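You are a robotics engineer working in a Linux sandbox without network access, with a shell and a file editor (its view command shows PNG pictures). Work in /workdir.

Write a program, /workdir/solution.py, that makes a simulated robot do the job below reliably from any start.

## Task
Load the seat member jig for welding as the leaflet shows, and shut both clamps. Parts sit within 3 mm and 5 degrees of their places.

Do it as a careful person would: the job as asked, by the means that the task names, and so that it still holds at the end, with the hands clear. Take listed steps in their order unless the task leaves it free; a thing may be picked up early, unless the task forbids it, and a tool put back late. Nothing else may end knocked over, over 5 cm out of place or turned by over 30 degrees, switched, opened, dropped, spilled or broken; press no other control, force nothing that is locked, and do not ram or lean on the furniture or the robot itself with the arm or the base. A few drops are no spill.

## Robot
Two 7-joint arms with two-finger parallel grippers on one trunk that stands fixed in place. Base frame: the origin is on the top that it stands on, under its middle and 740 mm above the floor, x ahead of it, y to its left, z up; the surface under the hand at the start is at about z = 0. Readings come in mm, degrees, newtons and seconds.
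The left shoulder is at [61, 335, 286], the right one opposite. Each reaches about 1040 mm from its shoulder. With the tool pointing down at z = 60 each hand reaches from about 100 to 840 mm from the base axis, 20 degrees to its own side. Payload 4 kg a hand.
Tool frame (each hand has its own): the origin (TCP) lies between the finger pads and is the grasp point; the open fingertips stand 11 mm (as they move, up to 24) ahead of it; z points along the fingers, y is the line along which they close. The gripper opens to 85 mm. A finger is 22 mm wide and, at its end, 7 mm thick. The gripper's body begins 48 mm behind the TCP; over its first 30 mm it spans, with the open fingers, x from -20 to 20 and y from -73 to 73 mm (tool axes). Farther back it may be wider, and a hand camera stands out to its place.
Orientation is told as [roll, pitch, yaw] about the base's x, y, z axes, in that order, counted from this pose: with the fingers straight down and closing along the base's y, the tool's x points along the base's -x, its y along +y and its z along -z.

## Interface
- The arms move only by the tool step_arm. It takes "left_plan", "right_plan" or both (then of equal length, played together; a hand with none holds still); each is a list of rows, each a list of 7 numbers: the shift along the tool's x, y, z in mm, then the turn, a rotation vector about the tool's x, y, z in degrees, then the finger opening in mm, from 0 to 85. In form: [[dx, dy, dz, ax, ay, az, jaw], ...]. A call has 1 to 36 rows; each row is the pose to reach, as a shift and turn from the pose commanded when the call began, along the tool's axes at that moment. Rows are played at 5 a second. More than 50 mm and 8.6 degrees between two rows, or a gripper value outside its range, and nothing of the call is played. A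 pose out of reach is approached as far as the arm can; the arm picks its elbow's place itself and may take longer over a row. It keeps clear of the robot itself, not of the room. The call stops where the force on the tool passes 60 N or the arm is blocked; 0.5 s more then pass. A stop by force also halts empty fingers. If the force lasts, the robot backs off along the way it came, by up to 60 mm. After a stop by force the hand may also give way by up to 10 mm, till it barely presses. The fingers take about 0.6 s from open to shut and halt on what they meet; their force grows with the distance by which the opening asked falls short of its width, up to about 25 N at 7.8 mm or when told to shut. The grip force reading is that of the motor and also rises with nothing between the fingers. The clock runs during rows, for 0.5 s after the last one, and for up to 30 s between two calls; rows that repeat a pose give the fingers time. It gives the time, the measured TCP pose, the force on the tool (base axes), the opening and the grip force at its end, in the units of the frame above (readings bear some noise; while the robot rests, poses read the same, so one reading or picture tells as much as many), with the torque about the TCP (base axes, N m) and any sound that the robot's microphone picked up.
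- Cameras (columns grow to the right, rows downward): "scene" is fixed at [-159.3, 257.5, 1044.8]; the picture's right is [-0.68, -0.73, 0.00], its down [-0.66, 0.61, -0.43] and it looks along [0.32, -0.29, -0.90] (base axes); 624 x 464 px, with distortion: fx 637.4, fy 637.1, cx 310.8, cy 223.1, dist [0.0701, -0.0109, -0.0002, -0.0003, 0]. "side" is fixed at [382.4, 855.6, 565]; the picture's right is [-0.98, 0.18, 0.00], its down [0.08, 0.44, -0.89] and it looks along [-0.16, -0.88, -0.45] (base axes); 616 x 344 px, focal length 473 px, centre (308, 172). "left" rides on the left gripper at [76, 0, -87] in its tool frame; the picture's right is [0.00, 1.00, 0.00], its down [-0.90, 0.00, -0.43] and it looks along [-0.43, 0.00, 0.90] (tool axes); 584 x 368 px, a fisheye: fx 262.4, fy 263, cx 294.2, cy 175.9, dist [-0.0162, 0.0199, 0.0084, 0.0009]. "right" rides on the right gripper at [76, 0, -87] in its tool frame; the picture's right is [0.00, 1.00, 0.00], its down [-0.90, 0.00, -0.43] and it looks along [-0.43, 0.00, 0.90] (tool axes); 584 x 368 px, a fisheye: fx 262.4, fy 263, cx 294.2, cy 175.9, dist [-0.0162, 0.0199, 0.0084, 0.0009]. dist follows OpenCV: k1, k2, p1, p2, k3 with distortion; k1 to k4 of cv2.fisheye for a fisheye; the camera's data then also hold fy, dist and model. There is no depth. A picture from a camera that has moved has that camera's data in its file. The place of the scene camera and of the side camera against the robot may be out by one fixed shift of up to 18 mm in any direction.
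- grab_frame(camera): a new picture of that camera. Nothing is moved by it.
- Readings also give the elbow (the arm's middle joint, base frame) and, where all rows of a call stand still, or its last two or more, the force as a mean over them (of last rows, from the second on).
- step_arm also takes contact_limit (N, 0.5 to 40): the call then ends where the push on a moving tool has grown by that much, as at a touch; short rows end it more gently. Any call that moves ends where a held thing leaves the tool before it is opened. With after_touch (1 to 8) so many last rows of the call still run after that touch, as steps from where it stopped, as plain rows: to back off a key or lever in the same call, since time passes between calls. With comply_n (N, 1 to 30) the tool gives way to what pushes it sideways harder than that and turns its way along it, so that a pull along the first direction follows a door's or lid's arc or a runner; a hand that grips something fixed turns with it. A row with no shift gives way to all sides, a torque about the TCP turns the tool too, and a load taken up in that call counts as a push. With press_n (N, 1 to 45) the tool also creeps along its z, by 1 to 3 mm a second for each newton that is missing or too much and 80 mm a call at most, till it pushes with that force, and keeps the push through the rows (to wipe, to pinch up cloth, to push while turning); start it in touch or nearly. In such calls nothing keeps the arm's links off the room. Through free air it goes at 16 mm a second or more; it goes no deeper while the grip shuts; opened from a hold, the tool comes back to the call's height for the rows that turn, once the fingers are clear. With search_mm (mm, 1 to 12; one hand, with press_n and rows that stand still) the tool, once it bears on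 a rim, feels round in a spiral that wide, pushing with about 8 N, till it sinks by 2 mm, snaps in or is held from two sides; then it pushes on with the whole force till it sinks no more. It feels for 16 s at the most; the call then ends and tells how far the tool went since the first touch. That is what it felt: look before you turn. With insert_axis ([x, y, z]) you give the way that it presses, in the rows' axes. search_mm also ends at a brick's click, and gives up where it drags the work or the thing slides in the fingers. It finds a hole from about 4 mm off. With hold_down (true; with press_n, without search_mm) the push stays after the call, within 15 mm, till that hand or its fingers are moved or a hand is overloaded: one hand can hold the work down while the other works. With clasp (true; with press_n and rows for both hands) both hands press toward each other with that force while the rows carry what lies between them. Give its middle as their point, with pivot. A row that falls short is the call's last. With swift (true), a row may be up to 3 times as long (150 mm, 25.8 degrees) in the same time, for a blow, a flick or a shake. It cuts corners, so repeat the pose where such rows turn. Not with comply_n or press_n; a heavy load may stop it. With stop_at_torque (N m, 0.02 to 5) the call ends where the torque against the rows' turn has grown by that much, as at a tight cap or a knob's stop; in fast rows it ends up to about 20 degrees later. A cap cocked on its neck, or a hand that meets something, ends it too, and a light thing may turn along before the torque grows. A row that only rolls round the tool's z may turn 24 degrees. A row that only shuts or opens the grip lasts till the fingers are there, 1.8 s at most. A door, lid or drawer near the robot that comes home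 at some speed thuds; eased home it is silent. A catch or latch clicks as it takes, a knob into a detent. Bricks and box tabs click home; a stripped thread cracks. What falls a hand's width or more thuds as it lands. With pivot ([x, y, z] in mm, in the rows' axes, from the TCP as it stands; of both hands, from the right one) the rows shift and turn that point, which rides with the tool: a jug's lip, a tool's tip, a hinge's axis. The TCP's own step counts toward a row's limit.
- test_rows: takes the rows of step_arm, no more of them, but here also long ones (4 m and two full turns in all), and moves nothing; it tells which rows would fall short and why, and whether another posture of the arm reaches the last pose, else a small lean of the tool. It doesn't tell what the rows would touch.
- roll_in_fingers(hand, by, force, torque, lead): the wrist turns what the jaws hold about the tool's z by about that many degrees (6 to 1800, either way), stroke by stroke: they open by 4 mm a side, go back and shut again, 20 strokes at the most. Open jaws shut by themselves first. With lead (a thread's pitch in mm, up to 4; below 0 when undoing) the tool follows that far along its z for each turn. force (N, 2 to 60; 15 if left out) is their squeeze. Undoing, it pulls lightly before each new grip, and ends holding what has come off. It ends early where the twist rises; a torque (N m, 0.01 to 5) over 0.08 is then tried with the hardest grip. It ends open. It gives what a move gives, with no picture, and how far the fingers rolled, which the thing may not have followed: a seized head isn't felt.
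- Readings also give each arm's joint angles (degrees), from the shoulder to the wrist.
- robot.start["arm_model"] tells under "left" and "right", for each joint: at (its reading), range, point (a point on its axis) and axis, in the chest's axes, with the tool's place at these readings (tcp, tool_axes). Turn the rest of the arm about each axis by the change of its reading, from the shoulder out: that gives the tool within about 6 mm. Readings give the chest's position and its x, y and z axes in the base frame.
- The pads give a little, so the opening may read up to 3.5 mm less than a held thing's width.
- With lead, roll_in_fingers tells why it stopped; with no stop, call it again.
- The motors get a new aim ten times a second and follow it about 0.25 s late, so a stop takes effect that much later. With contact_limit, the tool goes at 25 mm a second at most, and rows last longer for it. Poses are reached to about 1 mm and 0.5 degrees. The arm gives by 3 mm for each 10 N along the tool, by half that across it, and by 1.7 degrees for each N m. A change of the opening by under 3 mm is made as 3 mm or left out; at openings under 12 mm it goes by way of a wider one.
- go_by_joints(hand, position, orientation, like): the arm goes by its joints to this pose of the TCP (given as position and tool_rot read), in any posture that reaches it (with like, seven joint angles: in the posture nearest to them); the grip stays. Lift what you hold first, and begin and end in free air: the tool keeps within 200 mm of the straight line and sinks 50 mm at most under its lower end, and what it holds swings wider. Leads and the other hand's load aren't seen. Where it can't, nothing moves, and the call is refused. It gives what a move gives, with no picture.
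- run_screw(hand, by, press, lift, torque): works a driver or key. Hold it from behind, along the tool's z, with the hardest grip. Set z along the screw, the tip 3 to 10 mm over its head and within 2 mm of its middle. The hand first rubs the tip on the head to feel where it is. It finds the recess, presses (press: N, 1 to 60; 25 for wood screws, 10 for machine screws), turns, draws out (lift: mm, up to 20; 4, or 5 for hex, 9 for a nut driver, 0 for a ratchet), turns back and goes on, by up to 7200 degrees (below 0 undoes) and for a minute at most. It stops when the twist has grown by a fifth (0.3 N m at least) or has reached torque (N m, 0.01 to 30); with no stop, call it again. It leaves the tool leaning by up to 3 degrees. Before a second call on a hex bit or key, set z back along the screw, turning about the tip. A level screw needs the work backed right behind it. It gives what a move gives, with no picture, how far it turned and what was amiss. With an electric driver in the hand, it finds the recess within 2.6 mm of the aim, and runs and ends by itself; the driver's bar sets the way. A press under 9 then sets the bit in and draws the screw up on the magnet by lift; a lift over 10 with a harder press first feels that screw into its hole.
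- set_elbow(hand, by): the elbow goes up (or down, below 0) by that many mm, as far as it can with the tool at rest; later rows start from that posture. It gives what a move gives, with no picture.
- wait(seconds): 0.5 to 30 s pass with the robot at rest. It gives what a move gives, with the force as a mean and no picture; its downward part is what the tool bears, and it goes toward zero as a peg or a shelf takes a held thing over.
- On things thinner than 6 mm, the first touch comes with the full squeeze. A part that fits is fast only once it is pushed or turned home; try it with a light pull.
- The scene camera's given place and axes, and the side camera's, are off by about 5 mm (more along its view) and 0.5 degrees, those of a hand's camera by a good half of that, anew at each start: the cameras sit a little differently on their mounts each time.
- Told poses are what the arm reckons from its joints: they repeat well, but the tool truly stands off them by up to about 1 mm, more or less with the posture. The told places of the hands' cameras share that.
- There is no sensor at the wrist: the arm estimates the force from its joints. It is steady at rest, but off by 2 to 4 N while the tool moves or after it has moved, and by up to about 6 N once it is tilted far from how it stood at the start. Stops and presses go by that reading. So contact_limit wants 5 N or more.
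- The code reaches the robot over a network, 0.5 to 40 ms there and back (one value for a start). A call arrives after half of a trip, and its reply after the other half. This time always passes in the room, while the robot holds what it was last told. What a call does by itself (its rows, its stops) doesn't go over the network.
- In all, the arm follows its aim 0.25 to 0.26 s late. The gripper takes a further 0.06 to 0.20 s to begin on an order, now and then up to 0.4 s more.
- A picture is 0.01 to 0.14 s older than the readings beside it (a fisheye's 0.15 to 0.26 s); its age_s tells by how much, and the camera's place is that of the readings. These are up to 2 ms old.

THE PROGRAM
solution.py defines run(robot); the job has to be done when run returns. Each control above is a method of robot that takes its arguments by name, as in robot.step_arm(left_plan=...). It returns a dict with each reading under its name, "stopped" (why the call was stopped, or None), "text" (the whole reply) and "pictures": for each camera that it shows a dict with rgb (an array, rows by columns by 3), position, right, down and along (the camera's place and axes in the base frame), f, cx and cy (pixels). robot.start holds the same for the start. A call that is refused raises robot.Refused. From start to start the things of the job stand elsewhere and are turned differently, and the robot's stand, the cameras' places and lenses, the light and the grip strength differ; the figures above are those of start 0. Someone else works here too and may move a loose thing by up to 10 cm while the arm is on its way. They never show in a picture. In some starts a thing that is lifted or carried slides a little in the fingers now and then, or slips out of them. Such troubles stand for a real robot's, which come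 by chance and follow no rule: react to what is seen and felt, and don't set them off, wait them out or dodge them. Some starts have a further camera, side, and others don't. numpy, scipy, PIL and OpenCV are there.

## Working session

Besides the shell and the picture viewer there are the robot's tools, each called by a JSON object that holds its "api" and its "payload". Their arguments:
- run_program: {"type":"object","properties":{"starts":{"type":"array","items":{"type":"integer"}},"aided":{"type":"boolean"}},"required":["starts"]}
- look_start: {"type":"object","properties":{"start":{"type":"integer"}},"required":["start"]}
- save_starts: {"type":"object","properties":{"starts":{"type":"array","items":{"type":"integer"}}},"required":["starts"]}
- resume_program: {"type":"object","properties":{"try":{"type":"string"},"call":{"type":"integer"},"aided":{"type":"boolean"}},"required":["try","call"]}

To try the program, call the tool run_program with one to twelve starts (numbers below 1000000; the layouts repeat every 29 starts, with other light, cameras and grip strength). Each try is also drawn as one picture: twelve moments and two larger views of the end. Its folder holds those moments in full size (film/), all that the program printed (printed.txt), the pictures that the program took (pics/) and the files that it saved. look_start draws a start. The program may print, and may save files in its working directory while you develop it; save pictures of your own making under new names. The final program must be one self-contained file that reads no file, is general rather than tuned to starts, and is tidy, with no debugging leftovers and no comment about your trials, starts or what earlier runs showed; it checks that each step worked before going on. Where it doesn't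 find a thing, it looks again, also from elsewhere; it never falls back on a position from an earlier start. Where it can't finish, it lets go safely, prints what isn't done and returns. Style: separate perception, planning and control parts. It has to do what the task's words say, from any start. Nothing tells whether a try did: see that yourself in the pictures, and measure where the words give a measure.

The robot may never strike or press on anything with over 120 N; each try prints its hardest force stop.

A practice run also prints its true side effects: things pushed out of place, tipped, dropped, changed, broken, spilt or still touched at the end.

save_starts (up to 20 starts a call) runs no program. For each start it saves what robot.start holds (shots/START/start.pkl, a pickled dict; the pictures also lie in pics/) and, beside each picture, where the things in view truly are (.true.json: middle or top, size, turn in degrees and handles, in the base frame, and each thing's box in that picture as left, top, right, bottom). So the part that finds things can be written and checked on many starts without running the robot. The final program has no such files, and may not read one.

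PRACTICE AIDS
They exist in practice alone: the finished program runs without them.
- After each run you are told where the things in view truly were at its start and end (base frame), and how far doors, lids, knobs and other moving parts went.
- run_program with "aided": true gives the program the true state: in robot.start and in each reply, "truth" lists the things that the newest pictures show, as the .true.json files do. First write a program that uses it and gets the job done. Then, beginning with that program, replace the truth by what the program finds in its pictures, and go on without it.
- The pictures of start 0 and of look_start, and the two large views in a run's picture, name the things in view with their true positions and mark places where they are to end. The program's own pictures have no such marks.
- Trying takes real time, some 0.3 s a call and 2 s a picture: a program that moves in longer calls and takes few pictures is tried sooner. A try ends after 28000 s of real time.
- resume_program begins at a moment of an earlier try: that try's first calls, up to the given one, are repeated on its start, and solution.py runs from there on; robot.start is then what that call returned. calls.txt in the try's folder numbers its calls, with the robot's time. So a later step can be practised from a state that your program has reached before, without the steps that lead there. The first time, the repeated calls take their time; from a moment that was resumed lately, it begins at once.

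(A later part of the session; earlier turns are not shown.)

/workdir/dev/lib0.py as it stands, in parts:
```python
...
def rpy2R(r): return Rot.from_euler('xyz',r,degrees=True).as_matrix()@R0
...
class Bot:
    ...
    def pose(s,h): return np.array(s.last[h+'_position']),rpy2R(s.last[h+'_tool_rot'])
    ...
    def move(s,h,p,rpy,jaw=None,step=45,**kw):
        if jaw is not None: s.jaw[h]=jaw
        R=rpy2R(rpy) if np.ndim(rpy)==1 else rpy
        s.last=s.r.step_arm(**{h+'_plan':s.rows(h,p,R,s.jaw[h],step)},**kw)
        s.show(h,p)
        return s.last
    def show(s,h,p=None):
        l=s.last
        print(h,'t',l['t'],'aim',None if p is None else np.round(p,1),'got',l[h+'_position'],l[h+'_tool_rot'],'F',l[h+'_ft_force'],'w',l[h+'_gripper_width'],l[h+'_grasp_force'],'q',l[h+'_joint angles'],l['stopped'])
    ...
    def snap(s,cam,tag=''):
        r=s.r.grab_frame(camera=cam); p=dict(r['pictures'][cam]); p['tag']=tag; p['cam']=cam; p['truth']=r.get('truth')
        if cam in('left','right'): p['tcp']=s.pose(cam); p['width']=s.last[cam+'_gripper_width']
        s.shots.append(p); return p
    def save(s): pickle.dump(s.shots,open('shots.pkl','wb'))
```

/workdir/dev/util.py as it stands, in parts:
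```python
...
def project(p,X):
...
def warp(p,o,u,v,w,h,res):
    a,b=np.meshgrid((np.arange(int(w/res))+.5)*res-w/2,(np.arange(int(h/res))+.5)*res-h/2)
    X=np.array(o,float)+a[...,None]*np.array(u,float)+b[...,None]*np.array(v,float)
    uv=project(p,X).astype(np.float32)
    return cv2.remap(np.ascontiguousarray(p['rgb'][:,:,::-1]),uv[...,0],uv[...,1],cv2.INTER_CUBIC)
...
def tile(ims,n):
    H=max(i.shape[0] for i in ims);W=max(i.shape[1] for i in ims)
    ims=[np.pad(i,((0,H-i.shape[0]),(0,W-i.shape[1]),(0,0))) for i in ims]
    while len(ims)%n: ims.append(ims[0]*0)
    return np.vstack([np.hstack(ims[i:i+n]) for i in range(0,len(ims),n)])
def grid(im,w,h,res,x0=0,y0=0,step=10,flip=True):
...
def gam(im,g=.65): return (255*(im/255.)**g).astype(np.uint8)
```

```bash
cd /workdir
cat > dev/fitcore.py <<'E'
import numpy as np, cv2
from scipy.spatial.transform import Rotation as Rot
from util import project
def prism(poly,axis,lo,hi):
    poly=np.array(poly,float);n=len(poly)
    V=np.vstack([np.insert(poly,axis,lo,1),np.insert(poly,axis,hi,1)])
    return V
def box(x0,x1,y0,y1,z0,z1): return prism([(x0,y0),(x1,y0),(x1,y1),(x0,y1)],2,z0,z1)
def ngon(x,y,r,n=24,a0=0):
    a=np.arange(n)*2*np.pi/n+a0;return np.c_[x+r*np.cos(a),y+r*np.sin(a)]
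def cone(x,y,r0,r1,z0,z1,n=24): return np.vstack([np.insert(ngon(x,y,r0,n),2,z0,1),np.insert(ngon(x,y,r1,n),2,z1,1)])
def topo(V):
    n=len(V)//2;c=V.mean(0);F=[(i,(i+1)%n,i+n) for i in range(n)]+[(0,n//3,2*n//3+(n==4)*0),(n,n+n//3,n+2*n//3)]
    N=np.array([np.cross(V[b]-V[a],V[d]-V[a]) for a,b,d in F]);N/=np.linalg.norm(N,axis=1)[:,None]
    P=V[[f[0] for f in F]];N*=np.sign(((P-c)*N).sum(1))[:,None];D=(N*P).sum(1)
    E=[(i,(i+1)%n,i,n) for i in range(n)]+[(i+n,(i+1)%n+n,i,n+1) for i in range(n)]+[(i,i+n,i,(i-1)%n) for i in range(n)]
    return N,D,np.array(E)
def entry(N,D,c,P):
    d=P-c;den=d@N.T;num=D-N@c
    with np.errstate(all='ignore'): t=num/den
    t0=np.where(den<0,t,-np.inf).max(1);t1=np.where(den>0,t,np.inf).min(1)
    return np.where((t0<t1)&(t1>0),t0,np.inf)
def samples(solids,loops,c,step=3,creases=False):
    """returns index arrays into the stacked vertices"""
    off=0;out=[];T=[topo(V) for V in solids]
    for V,(N,D,E) in zip(solids,T):
        fr=N@c>D
        for a,b,f,g in E:
            if fr[f]!=fr[g] or (creases and fr[f] and len(V)<20):
                k=max(1,int(np.linalg.norm(V[a]-V[b])/step))
                for t in (np.arange(k)+.5)/k: out.append((off+a,off+b,t,*(N[f]+N[g])))
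        off+=len(V)
    for L in loops:
        for i in range(len(L)):
            k=max(1,int(np.linalg.norm(L[i]-L[(i+1)%len(L)])/step))
            for t in (np.arange(k)+.5)/k: out.append((off+i,off+(i+1)%len(L),t,0,0,1))
        off+=len(L)
    o=np.array(out);A=np.vstack(list(solids)+list(loops));a=o[:,0].astype(int);b=o[:,1].astype(int);t=o[:,2:3]
    P=A[a]*(1-t)+A[b]*t;Q=P+.3*o[:,3:];vis=np.ones(len(P),bool)
    for N,D,E in T: vis&=entry(N,D,c,Q)>1-1e-4
    return a[vis],b[vis],t[vis]
def points(solids,loops,idx):
    A=np.vstack(list(solids)+list(loops));a,b,t=idx;T=A[b]-A[a]
    return A[a]*(1-t)+A[b]*t,T/np.linalg.norm(T,axis=1)[:,None]
def search(img,uv,n,rng):
    s=np.arange(-rng-1,rng+1.01,.25);t=np.c_[-n[:,1],n[:,0]];prof=0
    for k in(-1,0,1):
        q=(uv[:,None]+n[:,None]*s[None,:,None]+k*t[:,None]).astype(np.float32)
        prof=prof+cv2.remap(img,q[...,0],q[...,1],cv2.INTER_CUBIC)/3
    g=np.linalg.norm(prof[:,6:]-prof[:,:-6],axis=2);s=s[3:-3]
    pk=(g[:,1:-1]>=g[:,2:])&(g[:,1:-1]>g[:,:-2])
    sc=np.where(pk,g[:,1:-1]*np.exp(-.5*(s[1:-1]/rng)**2*2),0);i=sc.argmax(1)+1;r=np.arange(len(i))
    a,b,c=g[r,i-1],g[r,i],g[r,i+1];d=s[i]+.25*.5*(a-c)/np.minimum(a-2*b+c,-1e-6)
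    return d,np.where(sc.max(1)>0,b,0)
def corr(p,e):
    q=dict(p);R=np.c_[p['right'],p['down'],p['along']];u,_,vt=np.linalg.svd(R);R=u@vt
    q['position']=np.array(p['position'])+R@e[:3];R=R@Rot.from_rotvec(e[3:],degrees=True).as_matrix()
    q['right'],q['down'],q['along']=R.T;return q
def fingers_ok(uv): return (uv[:,1]>3)&(uv[:,1]<205)&(np.hypot(uv[:,0]-294,uv[:,1]-176)<270)
def bundle(views,build,par,free,prior={},rngs=(8,8,5,4,3,2,2,1.5,1.5),creases=False,draw=None,ok=fingers_ok):
    par=dict(par);p0=dict(par)
    def state(par):
        so,lo=build(par);R=Rot.from_euler('z',par['yaw'],degrees=True).as_matrix();t=np.array([par['x'],par['y'],par['z']])
        return so,lo,R,t,np.array([par['e%d'%i] for i in range(6)])
    for rng in rngs:
        so,lo,R,t,e=state(par);obs=[]
        for p in views:
            q=corr(p,e);idx=samples(so,lo,R.T@(q['position']-t),creases=creases);P,T=points(so,lo,idx)
            uv=project(q,P@R.T+t);tt=project(q,(P+T*.5)@R.T+t)-uv;tt/=np.linalg.norm(tt,axis=1)[:,None]+1e-9;n=np.c_[-tt[:,1],tt[:,0]]
            d,g=search(np.sqrt(p['rgb'].astype(np.float32)*255+800),uv,n,rng);w=ok(uv)*np.clip((g-3)/10,0,1)
            obs.append((p,idx,n,uv+n*d[:,None],w,uv))
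        def res(par):
            so,lo,R,t,e=state(par)
            return np.concatenate([((m-project(corr(p,e),points(so,lo,idx)[0]@R.T+t))*n).sum(1) for p,idx,n,m,w,_ in obs])
        r=res(par);J=np.array([(res({**par,k:par[k]+.02})-r)/.02 for k in free]).T;w0=np.concatenate([o[4] for o in obs]);dx=np.zeros(len(free))
        pr=np.array([1/prior.get(k,10)**2 for k in free])*20;off=np.array([par[k]-p0[k] for k in free])
        for _ in range(8):
            rr=r+J@dx;w=w0/(1+(rr/(rng*.25))**2);dx=-np.linalg.solve(J.T@(J*w[:,None])+np.diag(pr),J.T@(w*r)+pr*off)
        for k,v in zip(free,dx): par[k]+=v
    i=0;st=[]
    for o in obs:
        k=len(o[4]);m=o[4]>.5;st.append(round(float(np.median(np.abs(rr[i:i+k][m]))),2) if m.any() else None);i+=k
    print('median px',st);print({k:round(float(par[k]),2) for k in free})
    ims=[]
    for p,idx,n,m,w,uv in obs:
        z=3;im=cv2.resize((255*(p['rgb'][:,:,::-1]/255)**.7).astype(np.uint8),None,fx=z,fy=z,interpolation=cv2.INTER_CUBIC)
        for a in uv: cv2.circle(im,tuple(np.round(((a+.5)*z-.5)*8).astype(int)),8,(255,0,255),-1,cv2.LINE_AA,3)
        ims.append((im,uv*z))
    return par,ims
E
cat > dev/m1.py <<'E'
import sys;sys.path.insert(0,'dev')
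from util import *;from fitcore import *
S={s['tag']:s for s in pickle.load(open('runs/005_start1/shots.pkl','rb'))}
par=dict(x=435,y=413.5,z=0,yaw=45,e0=0,e1=0,e2=0,e3=0,e4=0,e5=0,L=200,W=61,H=14,lx=76,l0=-58,l1=-41,b0=-112,b1=-16,b2=106,bw=10,bl=23,bh=30,
 p0=-92,p1=-35,p2=3,p3=70,cr=8,ch=30,pr=4.7,wr=4.7,h0=60,h1=55,h3=79,tap=8,tr=1.5,k0=150,k1=195,kw=21,kh=34)
def build(p):
    so=[box(-p['L'],p['L'],-p['W'],p['W'],0,p['H'])]
    for k in('b0','b1','b2'): so.append(box(p[k]-p['bw'],p[k]+p['bw'],-p['bl'],p['bl'],p['H'],p['bh']))
    for k,h,r in(('p0','h0','pr'),('p1','h1','wr'),('p2','h1','wr'),('p3','h3','pr')):
        so+=[cone(p[k],0,p[r],p[r],p['H'],p[h]-p['tap']),cone(p[k],0,p[r],p['tr'],p[h]-p['tap'],p[h])]
    for k in('p0','p3'): so.append(cone(p[k],0,p['cr'],p['cr'],p['H'],p['ch']))
    for s in(-1,1):
        so.append(box(s*p['k0'],s*p['k1'],-p['kw'],p['kw'],p['H'],p['kh']))
    return so,[np.array([[-p['lx'],p['l0'],p['H']],[p['lx'],p['l0'],p['H']],[p['lx'],p['l1'],p['H']],[-p['lx'],p['l1'],p['H']]])]
tags=['j45','j45b','j-45','j135','top-170','top-50','top60','top170','side190','side60','side-50','side-190']
pri={'z':.01,'e3':.5,'e4':.5,'e5':.5}
par,ims=bundle([S[k] for k in tags],build,par,['x','y','yaw','e0','e1','e2','e3','e4','e5','L','W','H'],pri,rngs=(8,6,4))
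par,ims=bundle([S[k] for k in tags],build,par,list(par),pri,rngs=(5,4,3,3,2,2,1.5,1.5))
pickle.dump(par,open('dev/jigpar.pkl','wb'))
cv2.imwrite('pics/m.png',tile([ims[i][0][20:600][::-1,::-1] for i in(5,10)],1))
E
time python3 dev/m1.py
```

```text
median px [0.65, 0.59, 0.71, 0.92, 0.59, 0.5, 0.5, 0.7, 0.9, 0.78, 0.92, 0.74]
{'x': 434.93, 'y': 412.89, 'yaw': 44.98, 'e0': -1.87, 'e1': 5.3, 'e2': 0.57, 'e3': 0.34, 'e4': 0.38, 'e5': -0.2, 'L': 197.68, 'W': 63.81, 'H': 14.29}
median px [0.26, 0.27, 0.22, 0.2, 0.18, 0.23, 0.23, 0.21, 0.27, 0.29, 0.24, 0.22]
{'x': 435.35, 'y': 413.38, 'z': -0.0, 'yaw': 45.01, 'e0': -2.0, 'e1': 5.61, 'e2': -3.28, 'e3': 0.09, 'e4': 0.37, 'e5': -0.21, 'L': 197.82, 'W': 64.75, 'H': 15.08, 'lx': 75.41, 'l0': -60.23, 'l1': -41.65, 'b0': -115.78, 'b1': -16.79, 'b2': 110.24, 'bw': 10.6, 'bl': 23.78, 'bh': 34.42, 'p0': -93.97, 'p1': -35.99, 'p2': 1.87, 'p3': 72.21, 'cr': 8.84, 'ch': 33.06, 'pr': 4.65, 'wr': 4.95, 'h0': 62.03, 'h1': 57.03, 'h3': 80.57, 'tap': 8.22, 'tr': 1.41, 'k0': 150.49, 'k1': 195.74, 'kw': 21.76, 'kh': 36.72}
real	0m4.337s
user	0m5.008s
sys	0m0.315s
```

View /workdir/pics/m.png

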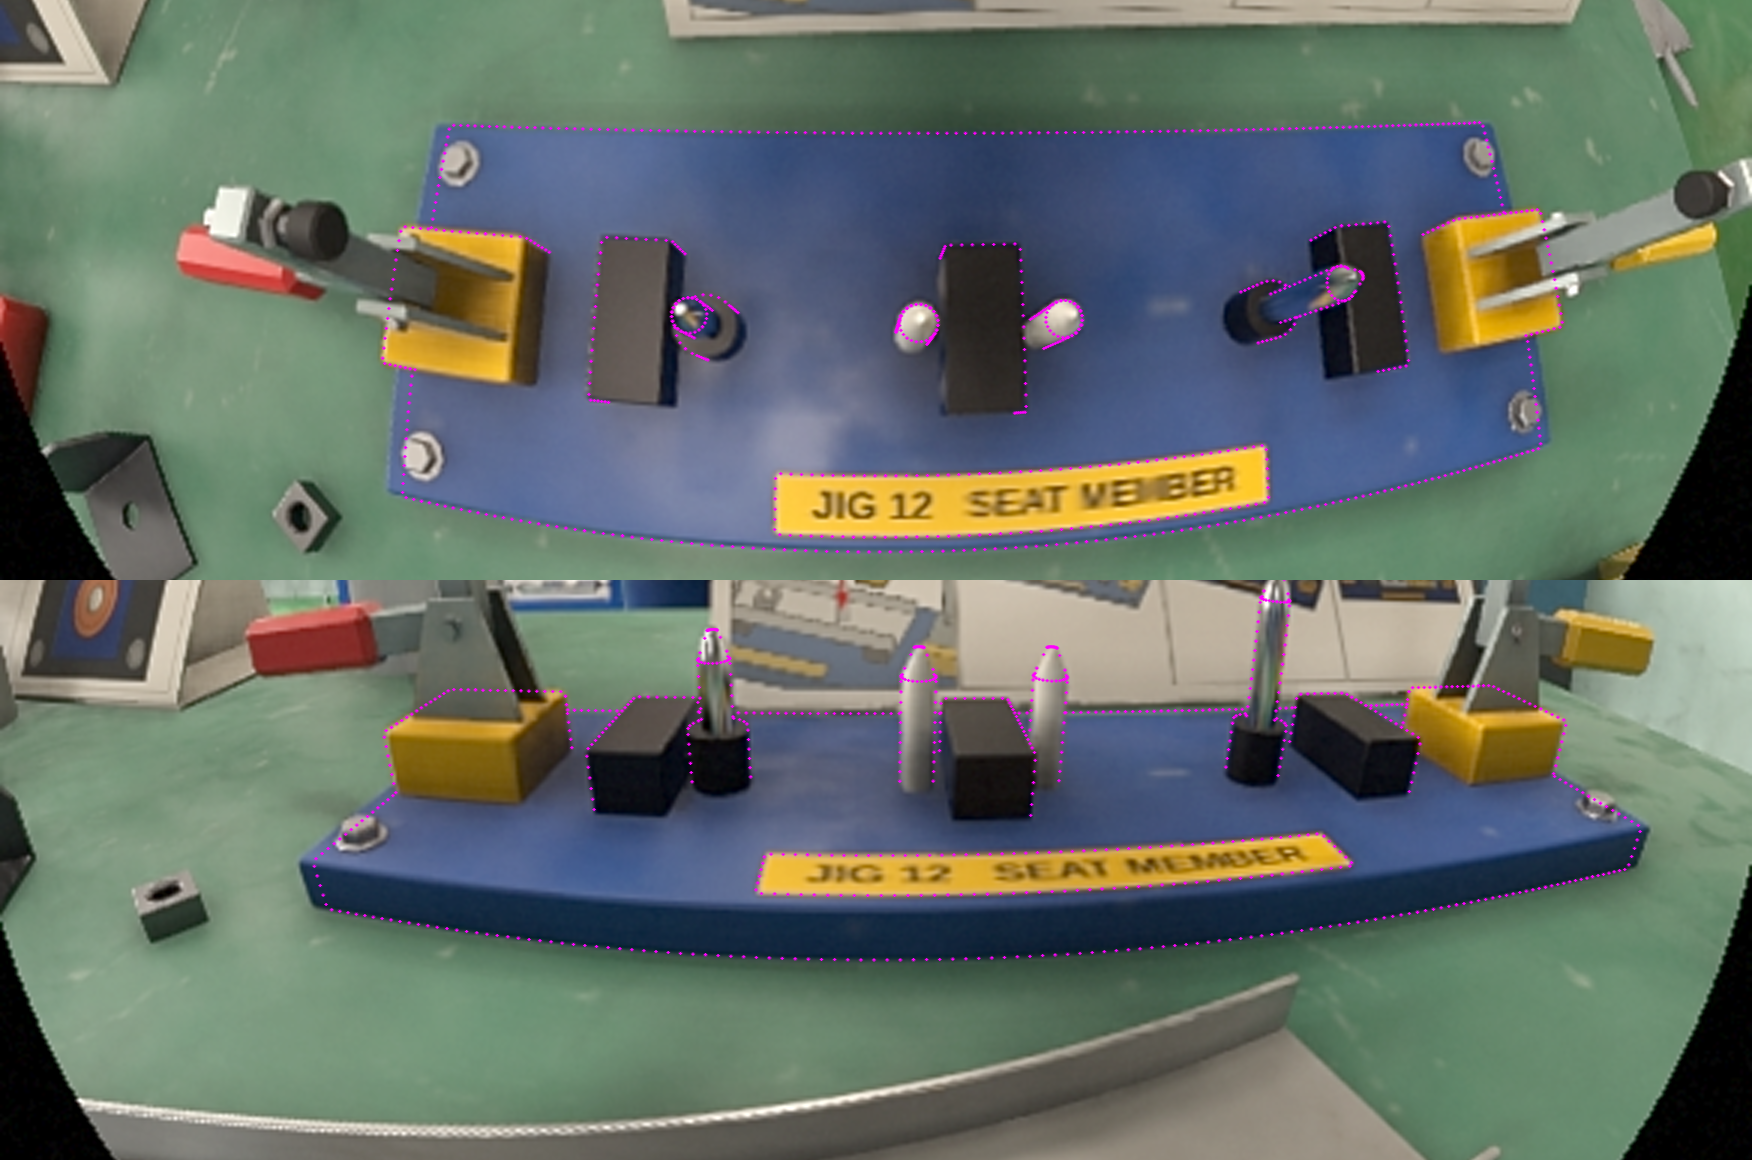

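```bash
cd /workdir; cat > dev/m2.py <<'E'
import sys;sys.path.insert(0,'dev')
from util import *;from fitcore import *
S={s['tag']:s for s in pickle.load(open('runs/005_start1/shots.pkl','rb'))}
par=pickle.load(open('dev/jigpar.pkl','rb'));par.update(L=202.5,ph=66,c0=19,c1=9,ct=74,cw0=7,cw1=10,aw=5,at=6,al=68,hr=9.5,g0=34,g1=86,sw=4.5,st=6,sp=59,s0=17,s1=29,sr=7.5,s2=14)
def build(p):
    so=[box(-p['L'],p['L'],-p['W'],p['W'],0,p['H'])]
    for k in('b0','b1','b2'): so.append(box(p[k]-p['bw'],p[k]+p['bw'],-p['bl'],p['bl'],p['H']-.5,p['bh']))
    for k,h,r in(('p0','h0','pr'),('p1','h1','wr'),('p2','h1','wr'),('p3','h3','pr')):
        so+=[cone(p[k],0,p[r],p[r],p['H'],p[h]-p['tap']),cone(p[k],0,p[r],p['tr'],p[h]-p['tap'],p[h])]
    for k in('p0','p3'): so.append(cone(p[k],0,p['cr'],p['cr'],p['H'],p['ch']))
    a=np.radians(95);M=np.array([[np.cos(a),0,np.sin(a)],[0,1,0],[-np.sin(a),0,np.cos(a)]])
    for s in(-1,1):
        so.append(box(s*p['k0'],s*p['k1'],-p['kw'],p['kw'],p['H'],p['kh']))
        c=[prism([(-p['c0'],p['kh']-66),(p['c0'],p['kh']-66),(p['c1'],p['ct']-66),(-p['c1'],p['ct']-66)],1,k*p['cw0'],k*p['cw1']) for k in(-1,1)]
        c+=[V@M.T for V in(box(-p['al'],6,-p['aw'],p['aw'],-p['at'],p['at']),box(-p['st'],p['st'],-p['sw'],p['sw'],0,p['g0']),prism(ngon(0,0,p['hr'],8,np.pi/8),2,p['g0'],p['g1']),
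            prism(ngon(-p['sp'],0,p['sr'],16),2,-p['s1'],-p['s0']),prism(ngon(-p['sp'],0,3,16),2,-p['s0'],p['s2']))]
        so+=[(V+[172,0,66])*[s,1,1] for V in c]
    return so,[np.array([[-p['lx'],p['l0'],p['H']],[p['lx'],p['l0'],p['H']],[p['lx'],p['l1'],p['H']],[-p['lx'],p['l1'],p['H']]])]
tags=['j45','j45b','j-45','j135','top-170','top-50','top60','top170','side190','side60','side-50','side-190']
pri={'z':.01,'e3':.5,'e4':.5,'e5':.5}
par,ims=bundle([S[k] for k in tags],build,par,list(par),pri,rngs=(5,4,3,3,2,2,1.5,1.5))
pickle.dump(par,open('dev/jigpar2.pkl','wb'))
A=[ims[6][0][100:560,1100:1650][::-1,::-1],ims[4][0][100:560,550:1100][::-1,::-1],ims[9][0][250:710,100:650][::-1,::-1]]
E={k:v for k,v in par.items() if k[0]=='e'}
def crop(im,uv):
    c=np.median(uv,0).astype(int);x=np.clip(c[0]-275,0,1200);y=np.clip(c[1]-200,0,600);return im[y:y+400,x:x+550][::-1,::-1]
def hole(x,r,z): return np.insert(ngon(x,0,r,20),2,z,1)
def chan(p): return [box(-p['L'],p['L'],-p['W'],p['W'],0,1.6)]+[box(-p['L'],p['L'],s*p['W'],s*(p['W']-1.6),0,p['H']) for s in(-1,1)],[hole(p['p%d'%i],p['r%d'%(i in(1,2))],1) for i in range(4)]
q=dict(E,x=490,y=244,z=0,yaw=60,L=130,W=29,H=16,p0=-94,p1=-36,p2=2,p3=72,r0=5.5,r1=6.5)
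q,ims=bundle([S[k] for k in('ch1','ch2','j-45','n1')],chan,q,[k for k in q if k not in E and k!='z'],rngs=(4,3,2,2,1.5));A.append(crop(*ims[0]))
def gold(p): return [box(-p['a'],p['a'],-p['W'],p['W'],p['H']-1.6,p['H'])]+[box(s*p['a'],s*(p['a']-1.6),-p['W'],p['W'],0,p['H']) for s in(-1,1)]+[box(s*p['a'],s*p['L'],-p['W'],p['W'],0,1.6) for s in(-1,1)],[hole(p['p'],p['r'],p['H'])]
q=dict(E,x=697,y=468,z=0,yaw=46,L=48,W=25.5,H=25,a=24,p=0,r=5.5)
q,ims=bundle([S[k] for k in('g1','g2','g2b','j45b')],gold,q,[k for k in q if k not in E and k!='z'],rngs=(4,3,2,2,1.5));A.append(crop(*ims[0]))
def ang(p): return [box(-p['L'],p['L'],-p['W'],p['W'],0,2),prism([(-p['W'],0),(p['W'],0),(p['W'],p['h']),(p['w'],p['H']),(-p['w'],p['H']),(-p['W'],p['h'])],0,p['L']-2,p['L'])],[hole(p['p'],p['r'],1.5)]
q=dict(E,x=270,y=93,z=0,yaw=174,L=29,W=25.5,H=42,h=26,w=12,p=4,r=5.5)
q,ims=bundle([S[k] for k in('a2','a3','side-190','top-170')],ang,q,[k for k in q if k not in E and k!='z'],rngs=(6,4,3,2,2,1.5));A+=[crop(*ims[0]),crop(*ims[2])]
def nut(p): return [box(-p['W'],p['W'],-p['W'],p['W'],0,p['H'])],[hole(0,p['r'],p['H'])]
q=dict(E,x=320,y=181,z=0,yaw=-169,W=9.5,H=10,r=6)
q,ims=bundle([S[k] for k in('a2','a3','side-190','top-170','side-50')],nut,q,[k for k in q if k not in E and k!='z'],rngs=(3,2,2,1.5));A+=[crop(*ims[0]),crop(*ims[2])]
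cv2.imwrite('pics/m.png',tile(A,3))
E
time python3 dev/m2.py
```

```text
median px [0.27, 0.26, 0.24, 0.21, 0.21, 0.24, 0.24, 0.22, 0.3, 0.32, 0.25, 0.24]
{'x': 435.48, 'y': 413.51, 'z': -0.0, 'yaw': 45.02, 'e0': -1.9, 'e1': 5.57, 'e2': -3.48, 'e3': 0.06, 'e4': 0.35, 'e5': -0.22, 'L': 204.29, 'W': 64.79, 'H': 15.03, 'lx': 75.41, 'l0': -60.25, 'l1': -41.66, 'b0': -115.96, 'b1': -16.93, 'b2': 110.09, 'bw': 10.62, 'bl': 23.79, 'bh': 34.54, 'p0': -94.15, 'p1': -36.17, 'p2': 1.68, 'p3': 72.06, 'cr': 8.84, 'ch': 33.23, 'pr': 4.65, 'wr': 4.95, 'h0': 62.14, 'h1': 57.13, 'h3': 80.58, 'tap': 8.12, 'tr': 1.44, 'k0': 150.52, 'k1': 195.76, 'kw': 21.77, 'kh': 36.96, 'ph': 66.0, 'c0': 19.84, 'c1': 7.76, 'ct': 74.1, 'cw0': 7.14, 'cw1': 7.33, 'aw': 5.78, 'at': 5.32, 'al': 69.02, 'hr': 9.12, 'g0': 35.84, 'g1': 93.27, 'sw': 3.72, 'st': 7.64, 'sp': 58.6, 's0': 14.9, 's1': 26.65, 'sr': 5.48, 's2': 15.22}
median px [0.15, 0.32, 0.42, 0.1]
{'x': 490.35, 'y': 244.07, 'yaw': 59.63, 'L': 130.18, 'W': 28.97, 'H': 14.65, 'p0': -94.0, 'p1': -36.0, 'p2': 2.0, 'p3': 72.0, 'r0': 5.5, 'r1': 6.5}
median px [0.22, 0.29, 0.43, None]
{'x': 697.36, 'y': 468.28, 'yaw': 46.06, 'L': 48.31, 'W': 25.36, 'H': 24.9, 'a': 23.17, 'p': -0.48, 'r': 5.27}
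median px [0.26, 0.37, 0.24, 0.21]
{'x': 271.24, 'y': 92.57, 'yaw': 175.17, 'L': 29.24, 'W': 25.35, 'H': 39.64, 'h': 23.57, 'w': 11.83, 'p': 4.0, 'r': 5.5}
median px [0.47, 0.6, 0.39, 0.26, 0.39]
{'x': 320.03, 'y': 180.46, 'yaw': -168.48, 'W': 9.33, 'H': 8.41, 'r': 5.72}
real	0m5.224s
user	0m6.290s
sys	0m0.140s
```

View /workdir/pics/m.png

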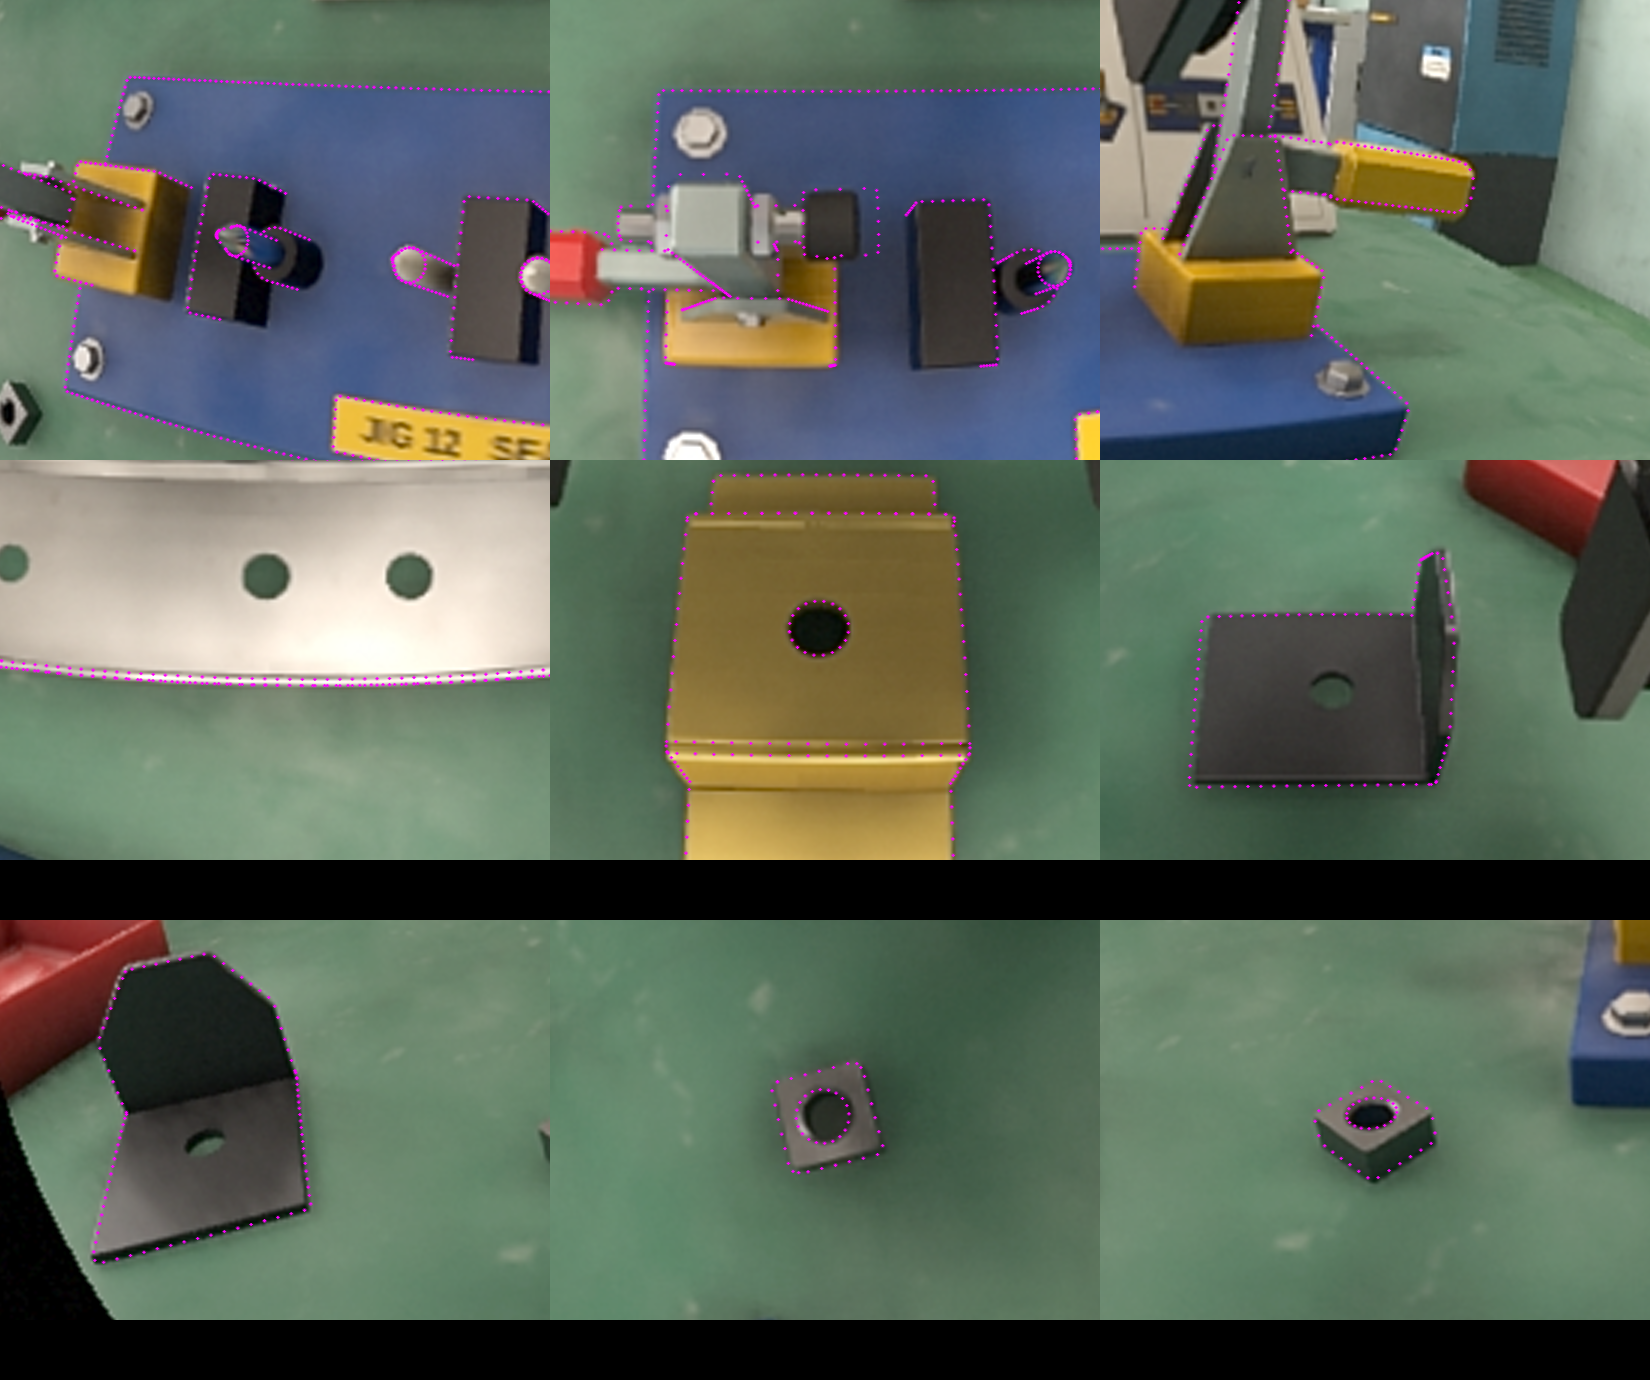

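```bash
cd /workdir; sed -i "s/par.update(L=202.5,/par.update(H=16,bh=36,kh=38,L=205,/; s/al=68/al=65/; s/sp=59,s0=17,s1=29,sr=7.5,s2=14/sp=57,s0=16,s1=26,sr=6,s2=15/; s/g0=34,g1=86/g0=36,g1=94/; s/pri={'z':.01,/pri={'z':2,'H':.01,'kh':.01,/; s/1\.6/2/g; s/p\['r%d'%(i in(1,2))\],1)/p['r%d'%(i in(1,2))],2)/; s/p\['r'\],1.5)/p['r'],2)/; s/ and k!='z'//" dev/m2.py; python3 dev/m2.py
cat > dev/e3.py <<'E'
def run(robot):
    b=Bot(robot)
    b.move('left',[450,500,350],[0,0,0])
    b.move('right',[450,-200,330],[0,0,-45]); b.move('right',[500,-200,300],[0,0,-90])
    b.move('left',[480,330,330],[0,0,-90])
    R=rpy2R([0,-75,-90]); c=np.array([500,130,370])
    b.move('left',c-R@[76,0,-87],R)
    for w in (85,45,0):
        b.move('right',[500,-200,300],[0,0,-90],jaw=w); b.last=robot.wait(seconds=1); b.show('right'); p=b.snap('left',f'front{w}'); p['other']=b.pose('right')
    b.move('right',[500,-200,300],[0,0,-135],jaw=85); b.move('right',[500,-200,300],[0,0,180]); b.last=robot.wait(seconds=1);p=b.snap('left','side'); p['other']=b.pose('right')
    b.move('right',[500,-200,300],[0,0,135]);b.move('right',[500,-200,300],[0,0,90]); b.last=robot.wait(seconds=1);p=b.snap('left','back'); p['other']=b.pose('right')
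    b.move('right',[400,-450,350],[0,0,180])
    b.move('left',[500,120,250],[0,0,-90])
    for w in (85,60,45,20,0):
        b.move('left',[530,110,35],[0,0,-90],jaw=w); b.last=robot.wait(seconds=1); b.show('left'); b.snap('left',f'w{w}')
        b.move('left',[530,110,0],[0,0,-90],step=2,contact_limit=5); print(b.last['text'].split('\n')[0:2]); b.last=robot.wait(seconds=.5); b.show('left')
    b.move('left',[530,110,135],[0,0,-90],jaw=85)
    b.save()
E
cat dev/lib0.py dev/e3.py > solution.py
```

```text
median px [0.27, 0.26, 0.25, 0.21, 0.21, 0.21, 0.24, 0.23, 0.33, 0.32, 0.31, 0.26]
{'x': 435.5, 'y': 413.51, 'z': -0.81, 'yaw': 45.01, 'e0': -1.96, 'e1': 5.11, 'e2': -3.39, 'e3': -0.02, 'e4': 0.35, 'e5': -0.22, 'L': 204.04, 'W': 64.54, 'H': 16.0, 'lx': 75.33, 'l0': -60.32, 'l1': -41.73, 'b0': -115.95, 'b1': -16.87, 'b2': 110.1, 'bw': 10.57, 'bl': 23.82, 'bh': 35.21, 'p0': -94.14, 'p1': -36.15, 'p2': 1.71, 'p3': 72.07, 'cr': 8.85, 'ch': 33.82, 'pr': 4.67, 'wr': 4.96, 'h0': 62.72, 'h1': 57.78, 'h3': 80.94, 'tap': 8.29, 'tr': 1.45, 'k0': 150.61, 'k1': 195.63, 'kw': 21.72, 'kh': 38.0, 'ph': 66.0, 'c0': 19.77, 'c1': 7.82, 'ct': 74.77, 'cw0': 7.29, 'cw1': 7.21, 'aw': 5.61, 'at': 5.87, 'al': 63.86, 'hr': 8.83, 'g0': 35.94, 'g1': 93.99, 'sw': 3.81, 'st': 6.92, 'sp': 55.99, 's0': 14.89, 's1': 23.52, 'sr': 5.77, 's2': 15.95}
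median px [0.21, 0.26, 0.37, 0.1]
{'x': 490.22, 'y': 243.87, 'z': 0.54, 'yaw': 59.63, 'L': 129.61, 'W': 29.1, 'H': 13.12, 'p0': -93.88, 'p1': -36.05, 'p2': 1.85, 'p3': 71.85, 'r0': 5.19, 'r1': 6.2}
median px [0.26, 0.31, 0.38, None]
{'x': 697.45, 'y': 468.29, 'z': -0.22, 'yaw': 45.95, 'L': 48.42, 'W': 25.41, 'H': 24.56, 'a': 23.09, 'p': -0.59, 'r': 5.29}
median px [0.51, 0.39, 0.16, 0.18]
{'x': 271.08, 'y': 92.53, 'z': -0.88, 'yaw': 175.14, 'L': 29.09, 'W': 25.35, 'H': 40.22, 'h': 23.77, 'w': 11.86, 'p': 4.41, 'r': 5.27}
median px [0.54, 0.63, 0.22, 0.22, 0.29]
{'x': 319.9, 'y': 180.55, 'z': -1.27, 'yaw': -168.36, 'W': 9.22, 'H': 9.39, 'r': 5.82}
```

{"api": "run_program", "payload": {"starts": [1]}}

```text
start 1: the program ran to its end; ended at 68 s after 50 calls; force stops 0; side effects: none; picture: runs/006_start1/film.png
truly, at the start (base frame, mm): pressed channel middle [490.0, 244.0, 8.0], turned 60.0 degrees; dark angle bracket middle [270.0, 93.0, 21.0], turned 174.0 degrees; gold bridge bracket middle [697.0, 468.0, 13.0], turned 46.0 degrees; large weld nut middle [415.0, 9.0, 5.0], turned 65.0 degrees; large weld nut middle [320.0, 181.0, 5.0], turned -169.0 degrees; leaflet middle [348.0, 621.0, 133.0], turned 47.0 degrees; yellow hold-down clamp middle [583.0, 561.0, 75.0], turned to 95.0 degrees (shut 0.0, open 95.0); red hold-down clamp middle [287.0, 265.0, 74.0], turned to 95.0 degrees (shut 0.0, open 95.0); copper crown middle [194.0, -110.0, 11.0], turned 45.0 degrees; red scrap tray middle [145.0, 11.0, 14.0], turned 45.0 degrees
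truly, at the end (base frame, mm): pressed channel middle [490.0, 244.0, 8.0], turned 60.0 degrees; dark angle bracket middle [270.0, 93.0, 21.0], turned 174.0 degrees; gold bridge bracket middle [697.0, 468.0, 13.0], turned 46.0 degrees; large weld nut middle [415.0, 9.0, 5.0], turned 65.0 degrees; large weld nut middle [320.0, 181.0, 5.0], turned -169.0 degrees; red hold-down clamp middle [287.0, 265.0, 74.0], turned to 95.0 degrees (shut 0.0, open 95.0); red scrap tray middle [145.0, 11.0, 14.0], turned 45.0 degrees; copper crown middle [194.0, -110.0, 11.0], turned 45.0 degrees
truly, parts that move: yellow hold-down clamp turns from 0 (shut) to 95 (open) degrees: 95 at the start, 95 to 95 on the way, 95 at the end; red hold-down clamp turns from 0 (shut) to 95 (open) degrees: 95 at the start, 95 to 95 on the way, 95 at the end
2 0.1 q [39.7, 48.2, 24.7, 91.5, -25.7, 46.1, -93.9] None
left t 51.5 aim None got [529.6, 110.7, 35.0] [-0.1, -0.1, -90.2] F [0.2, -0.2, -0.5] w 45.2 0.0 q [39.6, 48.2, 24.7, 91.5, -25.7, 46.1, -93.9] None
left t 53.9 aim [530 110   0] got [530.5, 110.4, 22.0] [0.1, 0.3, -90.2] F [-0.7, 1.8, 1.4] w 45.2 0.2 q [39.7, 49.5, 24.4, 91.6, -26.1, 44.6, -93.8] stopped in row 9 (left hand): the force on the tool changed by as much as was asked; the commanded pose now lies on the row's line, as far along as the tool got
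['t: 53.9', 'left_position: [530.5, 110.4, 22.0]']
left t 54.9 aim None got [530.5, 110.2, 22.1] [0.2, 0.3, -90.2] F [-0.7, 1.6, 0.9] w 45.2 0.2 q [39.8, 49.5, 24.4, 91.7, -26.1, 44.5, -93.8] None
left t 56.1 aim [530 110  35] got [529.6, 110.0, 34.9] [-0.1, -0.1, -90.2] F [-1.7, 0.2, 0.6] w 20.3 0.1 q [39.7, 48.2, 24.7, 91.4, -25.7, 46.2, -94.0] None
left t 57.7 aim None got [529.6, 110.0, 34.9] [-0.1, -0.1, -90.2] F [-1.7, 0.1, 0.6] w 20.3 0.2 q [39.7, 48.2, 24.7, 91.4, -25.7, 46.2, -94.0] None
left t 59.7 aim [530 110   0] got [530.1, 109.9, 24.2] [-0.1, 0.0, -90.2] F [-0.4, 0.4, 1.5] w 20.3 0.1 q [39.4, 49.3, 24.2, 91.5, -26.2, 45.0, -93.6] stopped in row 8 (left hand): the force on the tool changed by as much as was asked; the commanded pose now lies on the row's line, as far along as the tool got
['t: 59.7', 'left_position: [530.1, 109.9, 24.2]']
left t 60.8 aim None got [530.1, 109.8, 24.2] [-0.1, 0.0, -90.2] F [0.0, 0.4, 1.2] w 20.3 0.0 q [39.4, 49.3, 24.2, 91.5, -26.2, 45.0, -93.6] None
left t 62.0 aim [530 110  35] got [529.7, 110.1, 35.5] [-0.1, -0.1, -89.7] F [0.3, 1.2, -1.0] w 0.0 24.8 q [39.8, 48.2, 24.9, 91.4, -25.8, 46.3, -94.4] None
left t 63.5 aim None got [529.6, 110.1, 35.3] [-0.1, 0.0, -89.7] F [0.3, 1.2, -1.0] w 0.0 24.3 q [39.8, 48.2, 24.9, 91.4, -25.8, 46.3, -94.4] None
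left t 65.7 aim [530 110   0] got [529.4, 110.0, 23.9] [-0.1, 0.0, -89.7] F [0.7, 0.0, -0.5] w 0.0 24.6 q [39.5, 49.3, 24.4, 91.6, -26.4, 45.0, -94.0] stopped in row 8 (left hand): the force on the tool changed by as much as was asked; the commanded pose now lies on the row's line, as far along as the tool got
['t: 65.7', 'left_position: [529.4, 110.0, 23.9]']
left t 66.7 aim None got [529.4, 110.0, 24.0] [-0.1, 0.0, -89.7] F [0.8, 0.0, -0.8] w 0.0 24.1 q [39.5, 49.3, 24.4, 91.6, -26.4, 45.0, -94.0] None
left t 68.3 aim [530 110 135] got [530.0, 110.5, 135.3] [0.2, -0.1, -90.1] F [-0.3, 0.2, 0.1] w 85.1 0.1 q [42.0, 39.4, 28.7, 87.0, -20.9, 58.8, -97.8] None
```

```bash
cd /workdir; grep "stopped in" runs/006_start1/printed.txt | cut -c1-110; python3 - <<'E'
import sys;sys.path.insert(0,'dev')
from util import *;from fitcore import corr
S={s['tag']:s for s in pickle.load(open('runs/006_start1/shots.pkl','rb'))}
par=pickle.load(open('dev/jigpar2.pkl','rb'));e=np.array([par['e%d'%i] for i in range(6)])
ims=[];r=.6
for k,ax in(('front85',1),('front45',1),('front0',1),('side',0),('back',1)):
    p=corr(S[k],e);t,R=S[k]['other']
    ims.append(grid(gam(warp(p,t-R[:,2]*130,R[:,ax],R[:,2],220 if ax else 290,340,r),.5),220 if ax else 290,340,r,0,130))
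im=np.hstack(ims)
b=np.hstack([cv2.resize(gam(S[k]['rgb'][:,:,::-1],.5),(620,390)) for k in('w85','w45','w20')])
cv2.imwrite('pics/m.png',tile([im,b],1))
E
```

```text
left t 41.3 aim [530 110   0] got [530.5, 110.0, 10.8] [0.0, -0.1, -90.2] F [-0.5, 0.2, 1.2] w 85.1 0.3 q [39.
left t 47.7 aim [530 110   0] got [530.2, 109.6, 19.2] [-0.1, 0.0, -89.7] F [-1.8, 0.4, 0.5] w 60.5 0.1 q [39.
left t 53.9 aim [530 110   0] got [530.5, 110.4, 22.0] [0.1, 0.3, -90.2] F [-0.7, 1.8, 1.4] w 45.2 0.2 q [39.7
left t 59.7 aim [530 110   0] got [530.1, 109.9, 24.2] [-0.1, 0.0, -90.2] F [-0.4, 0.4, 1.5] w 20.3 0.1 q [39.
left t 65.7 aim [530 110   0] got [529.4, 110.0, 23.9] [-0.1, 0.0, -89.7] F [0.7, 0.0, -0.5] w 0.0 24.6 q [39.
```

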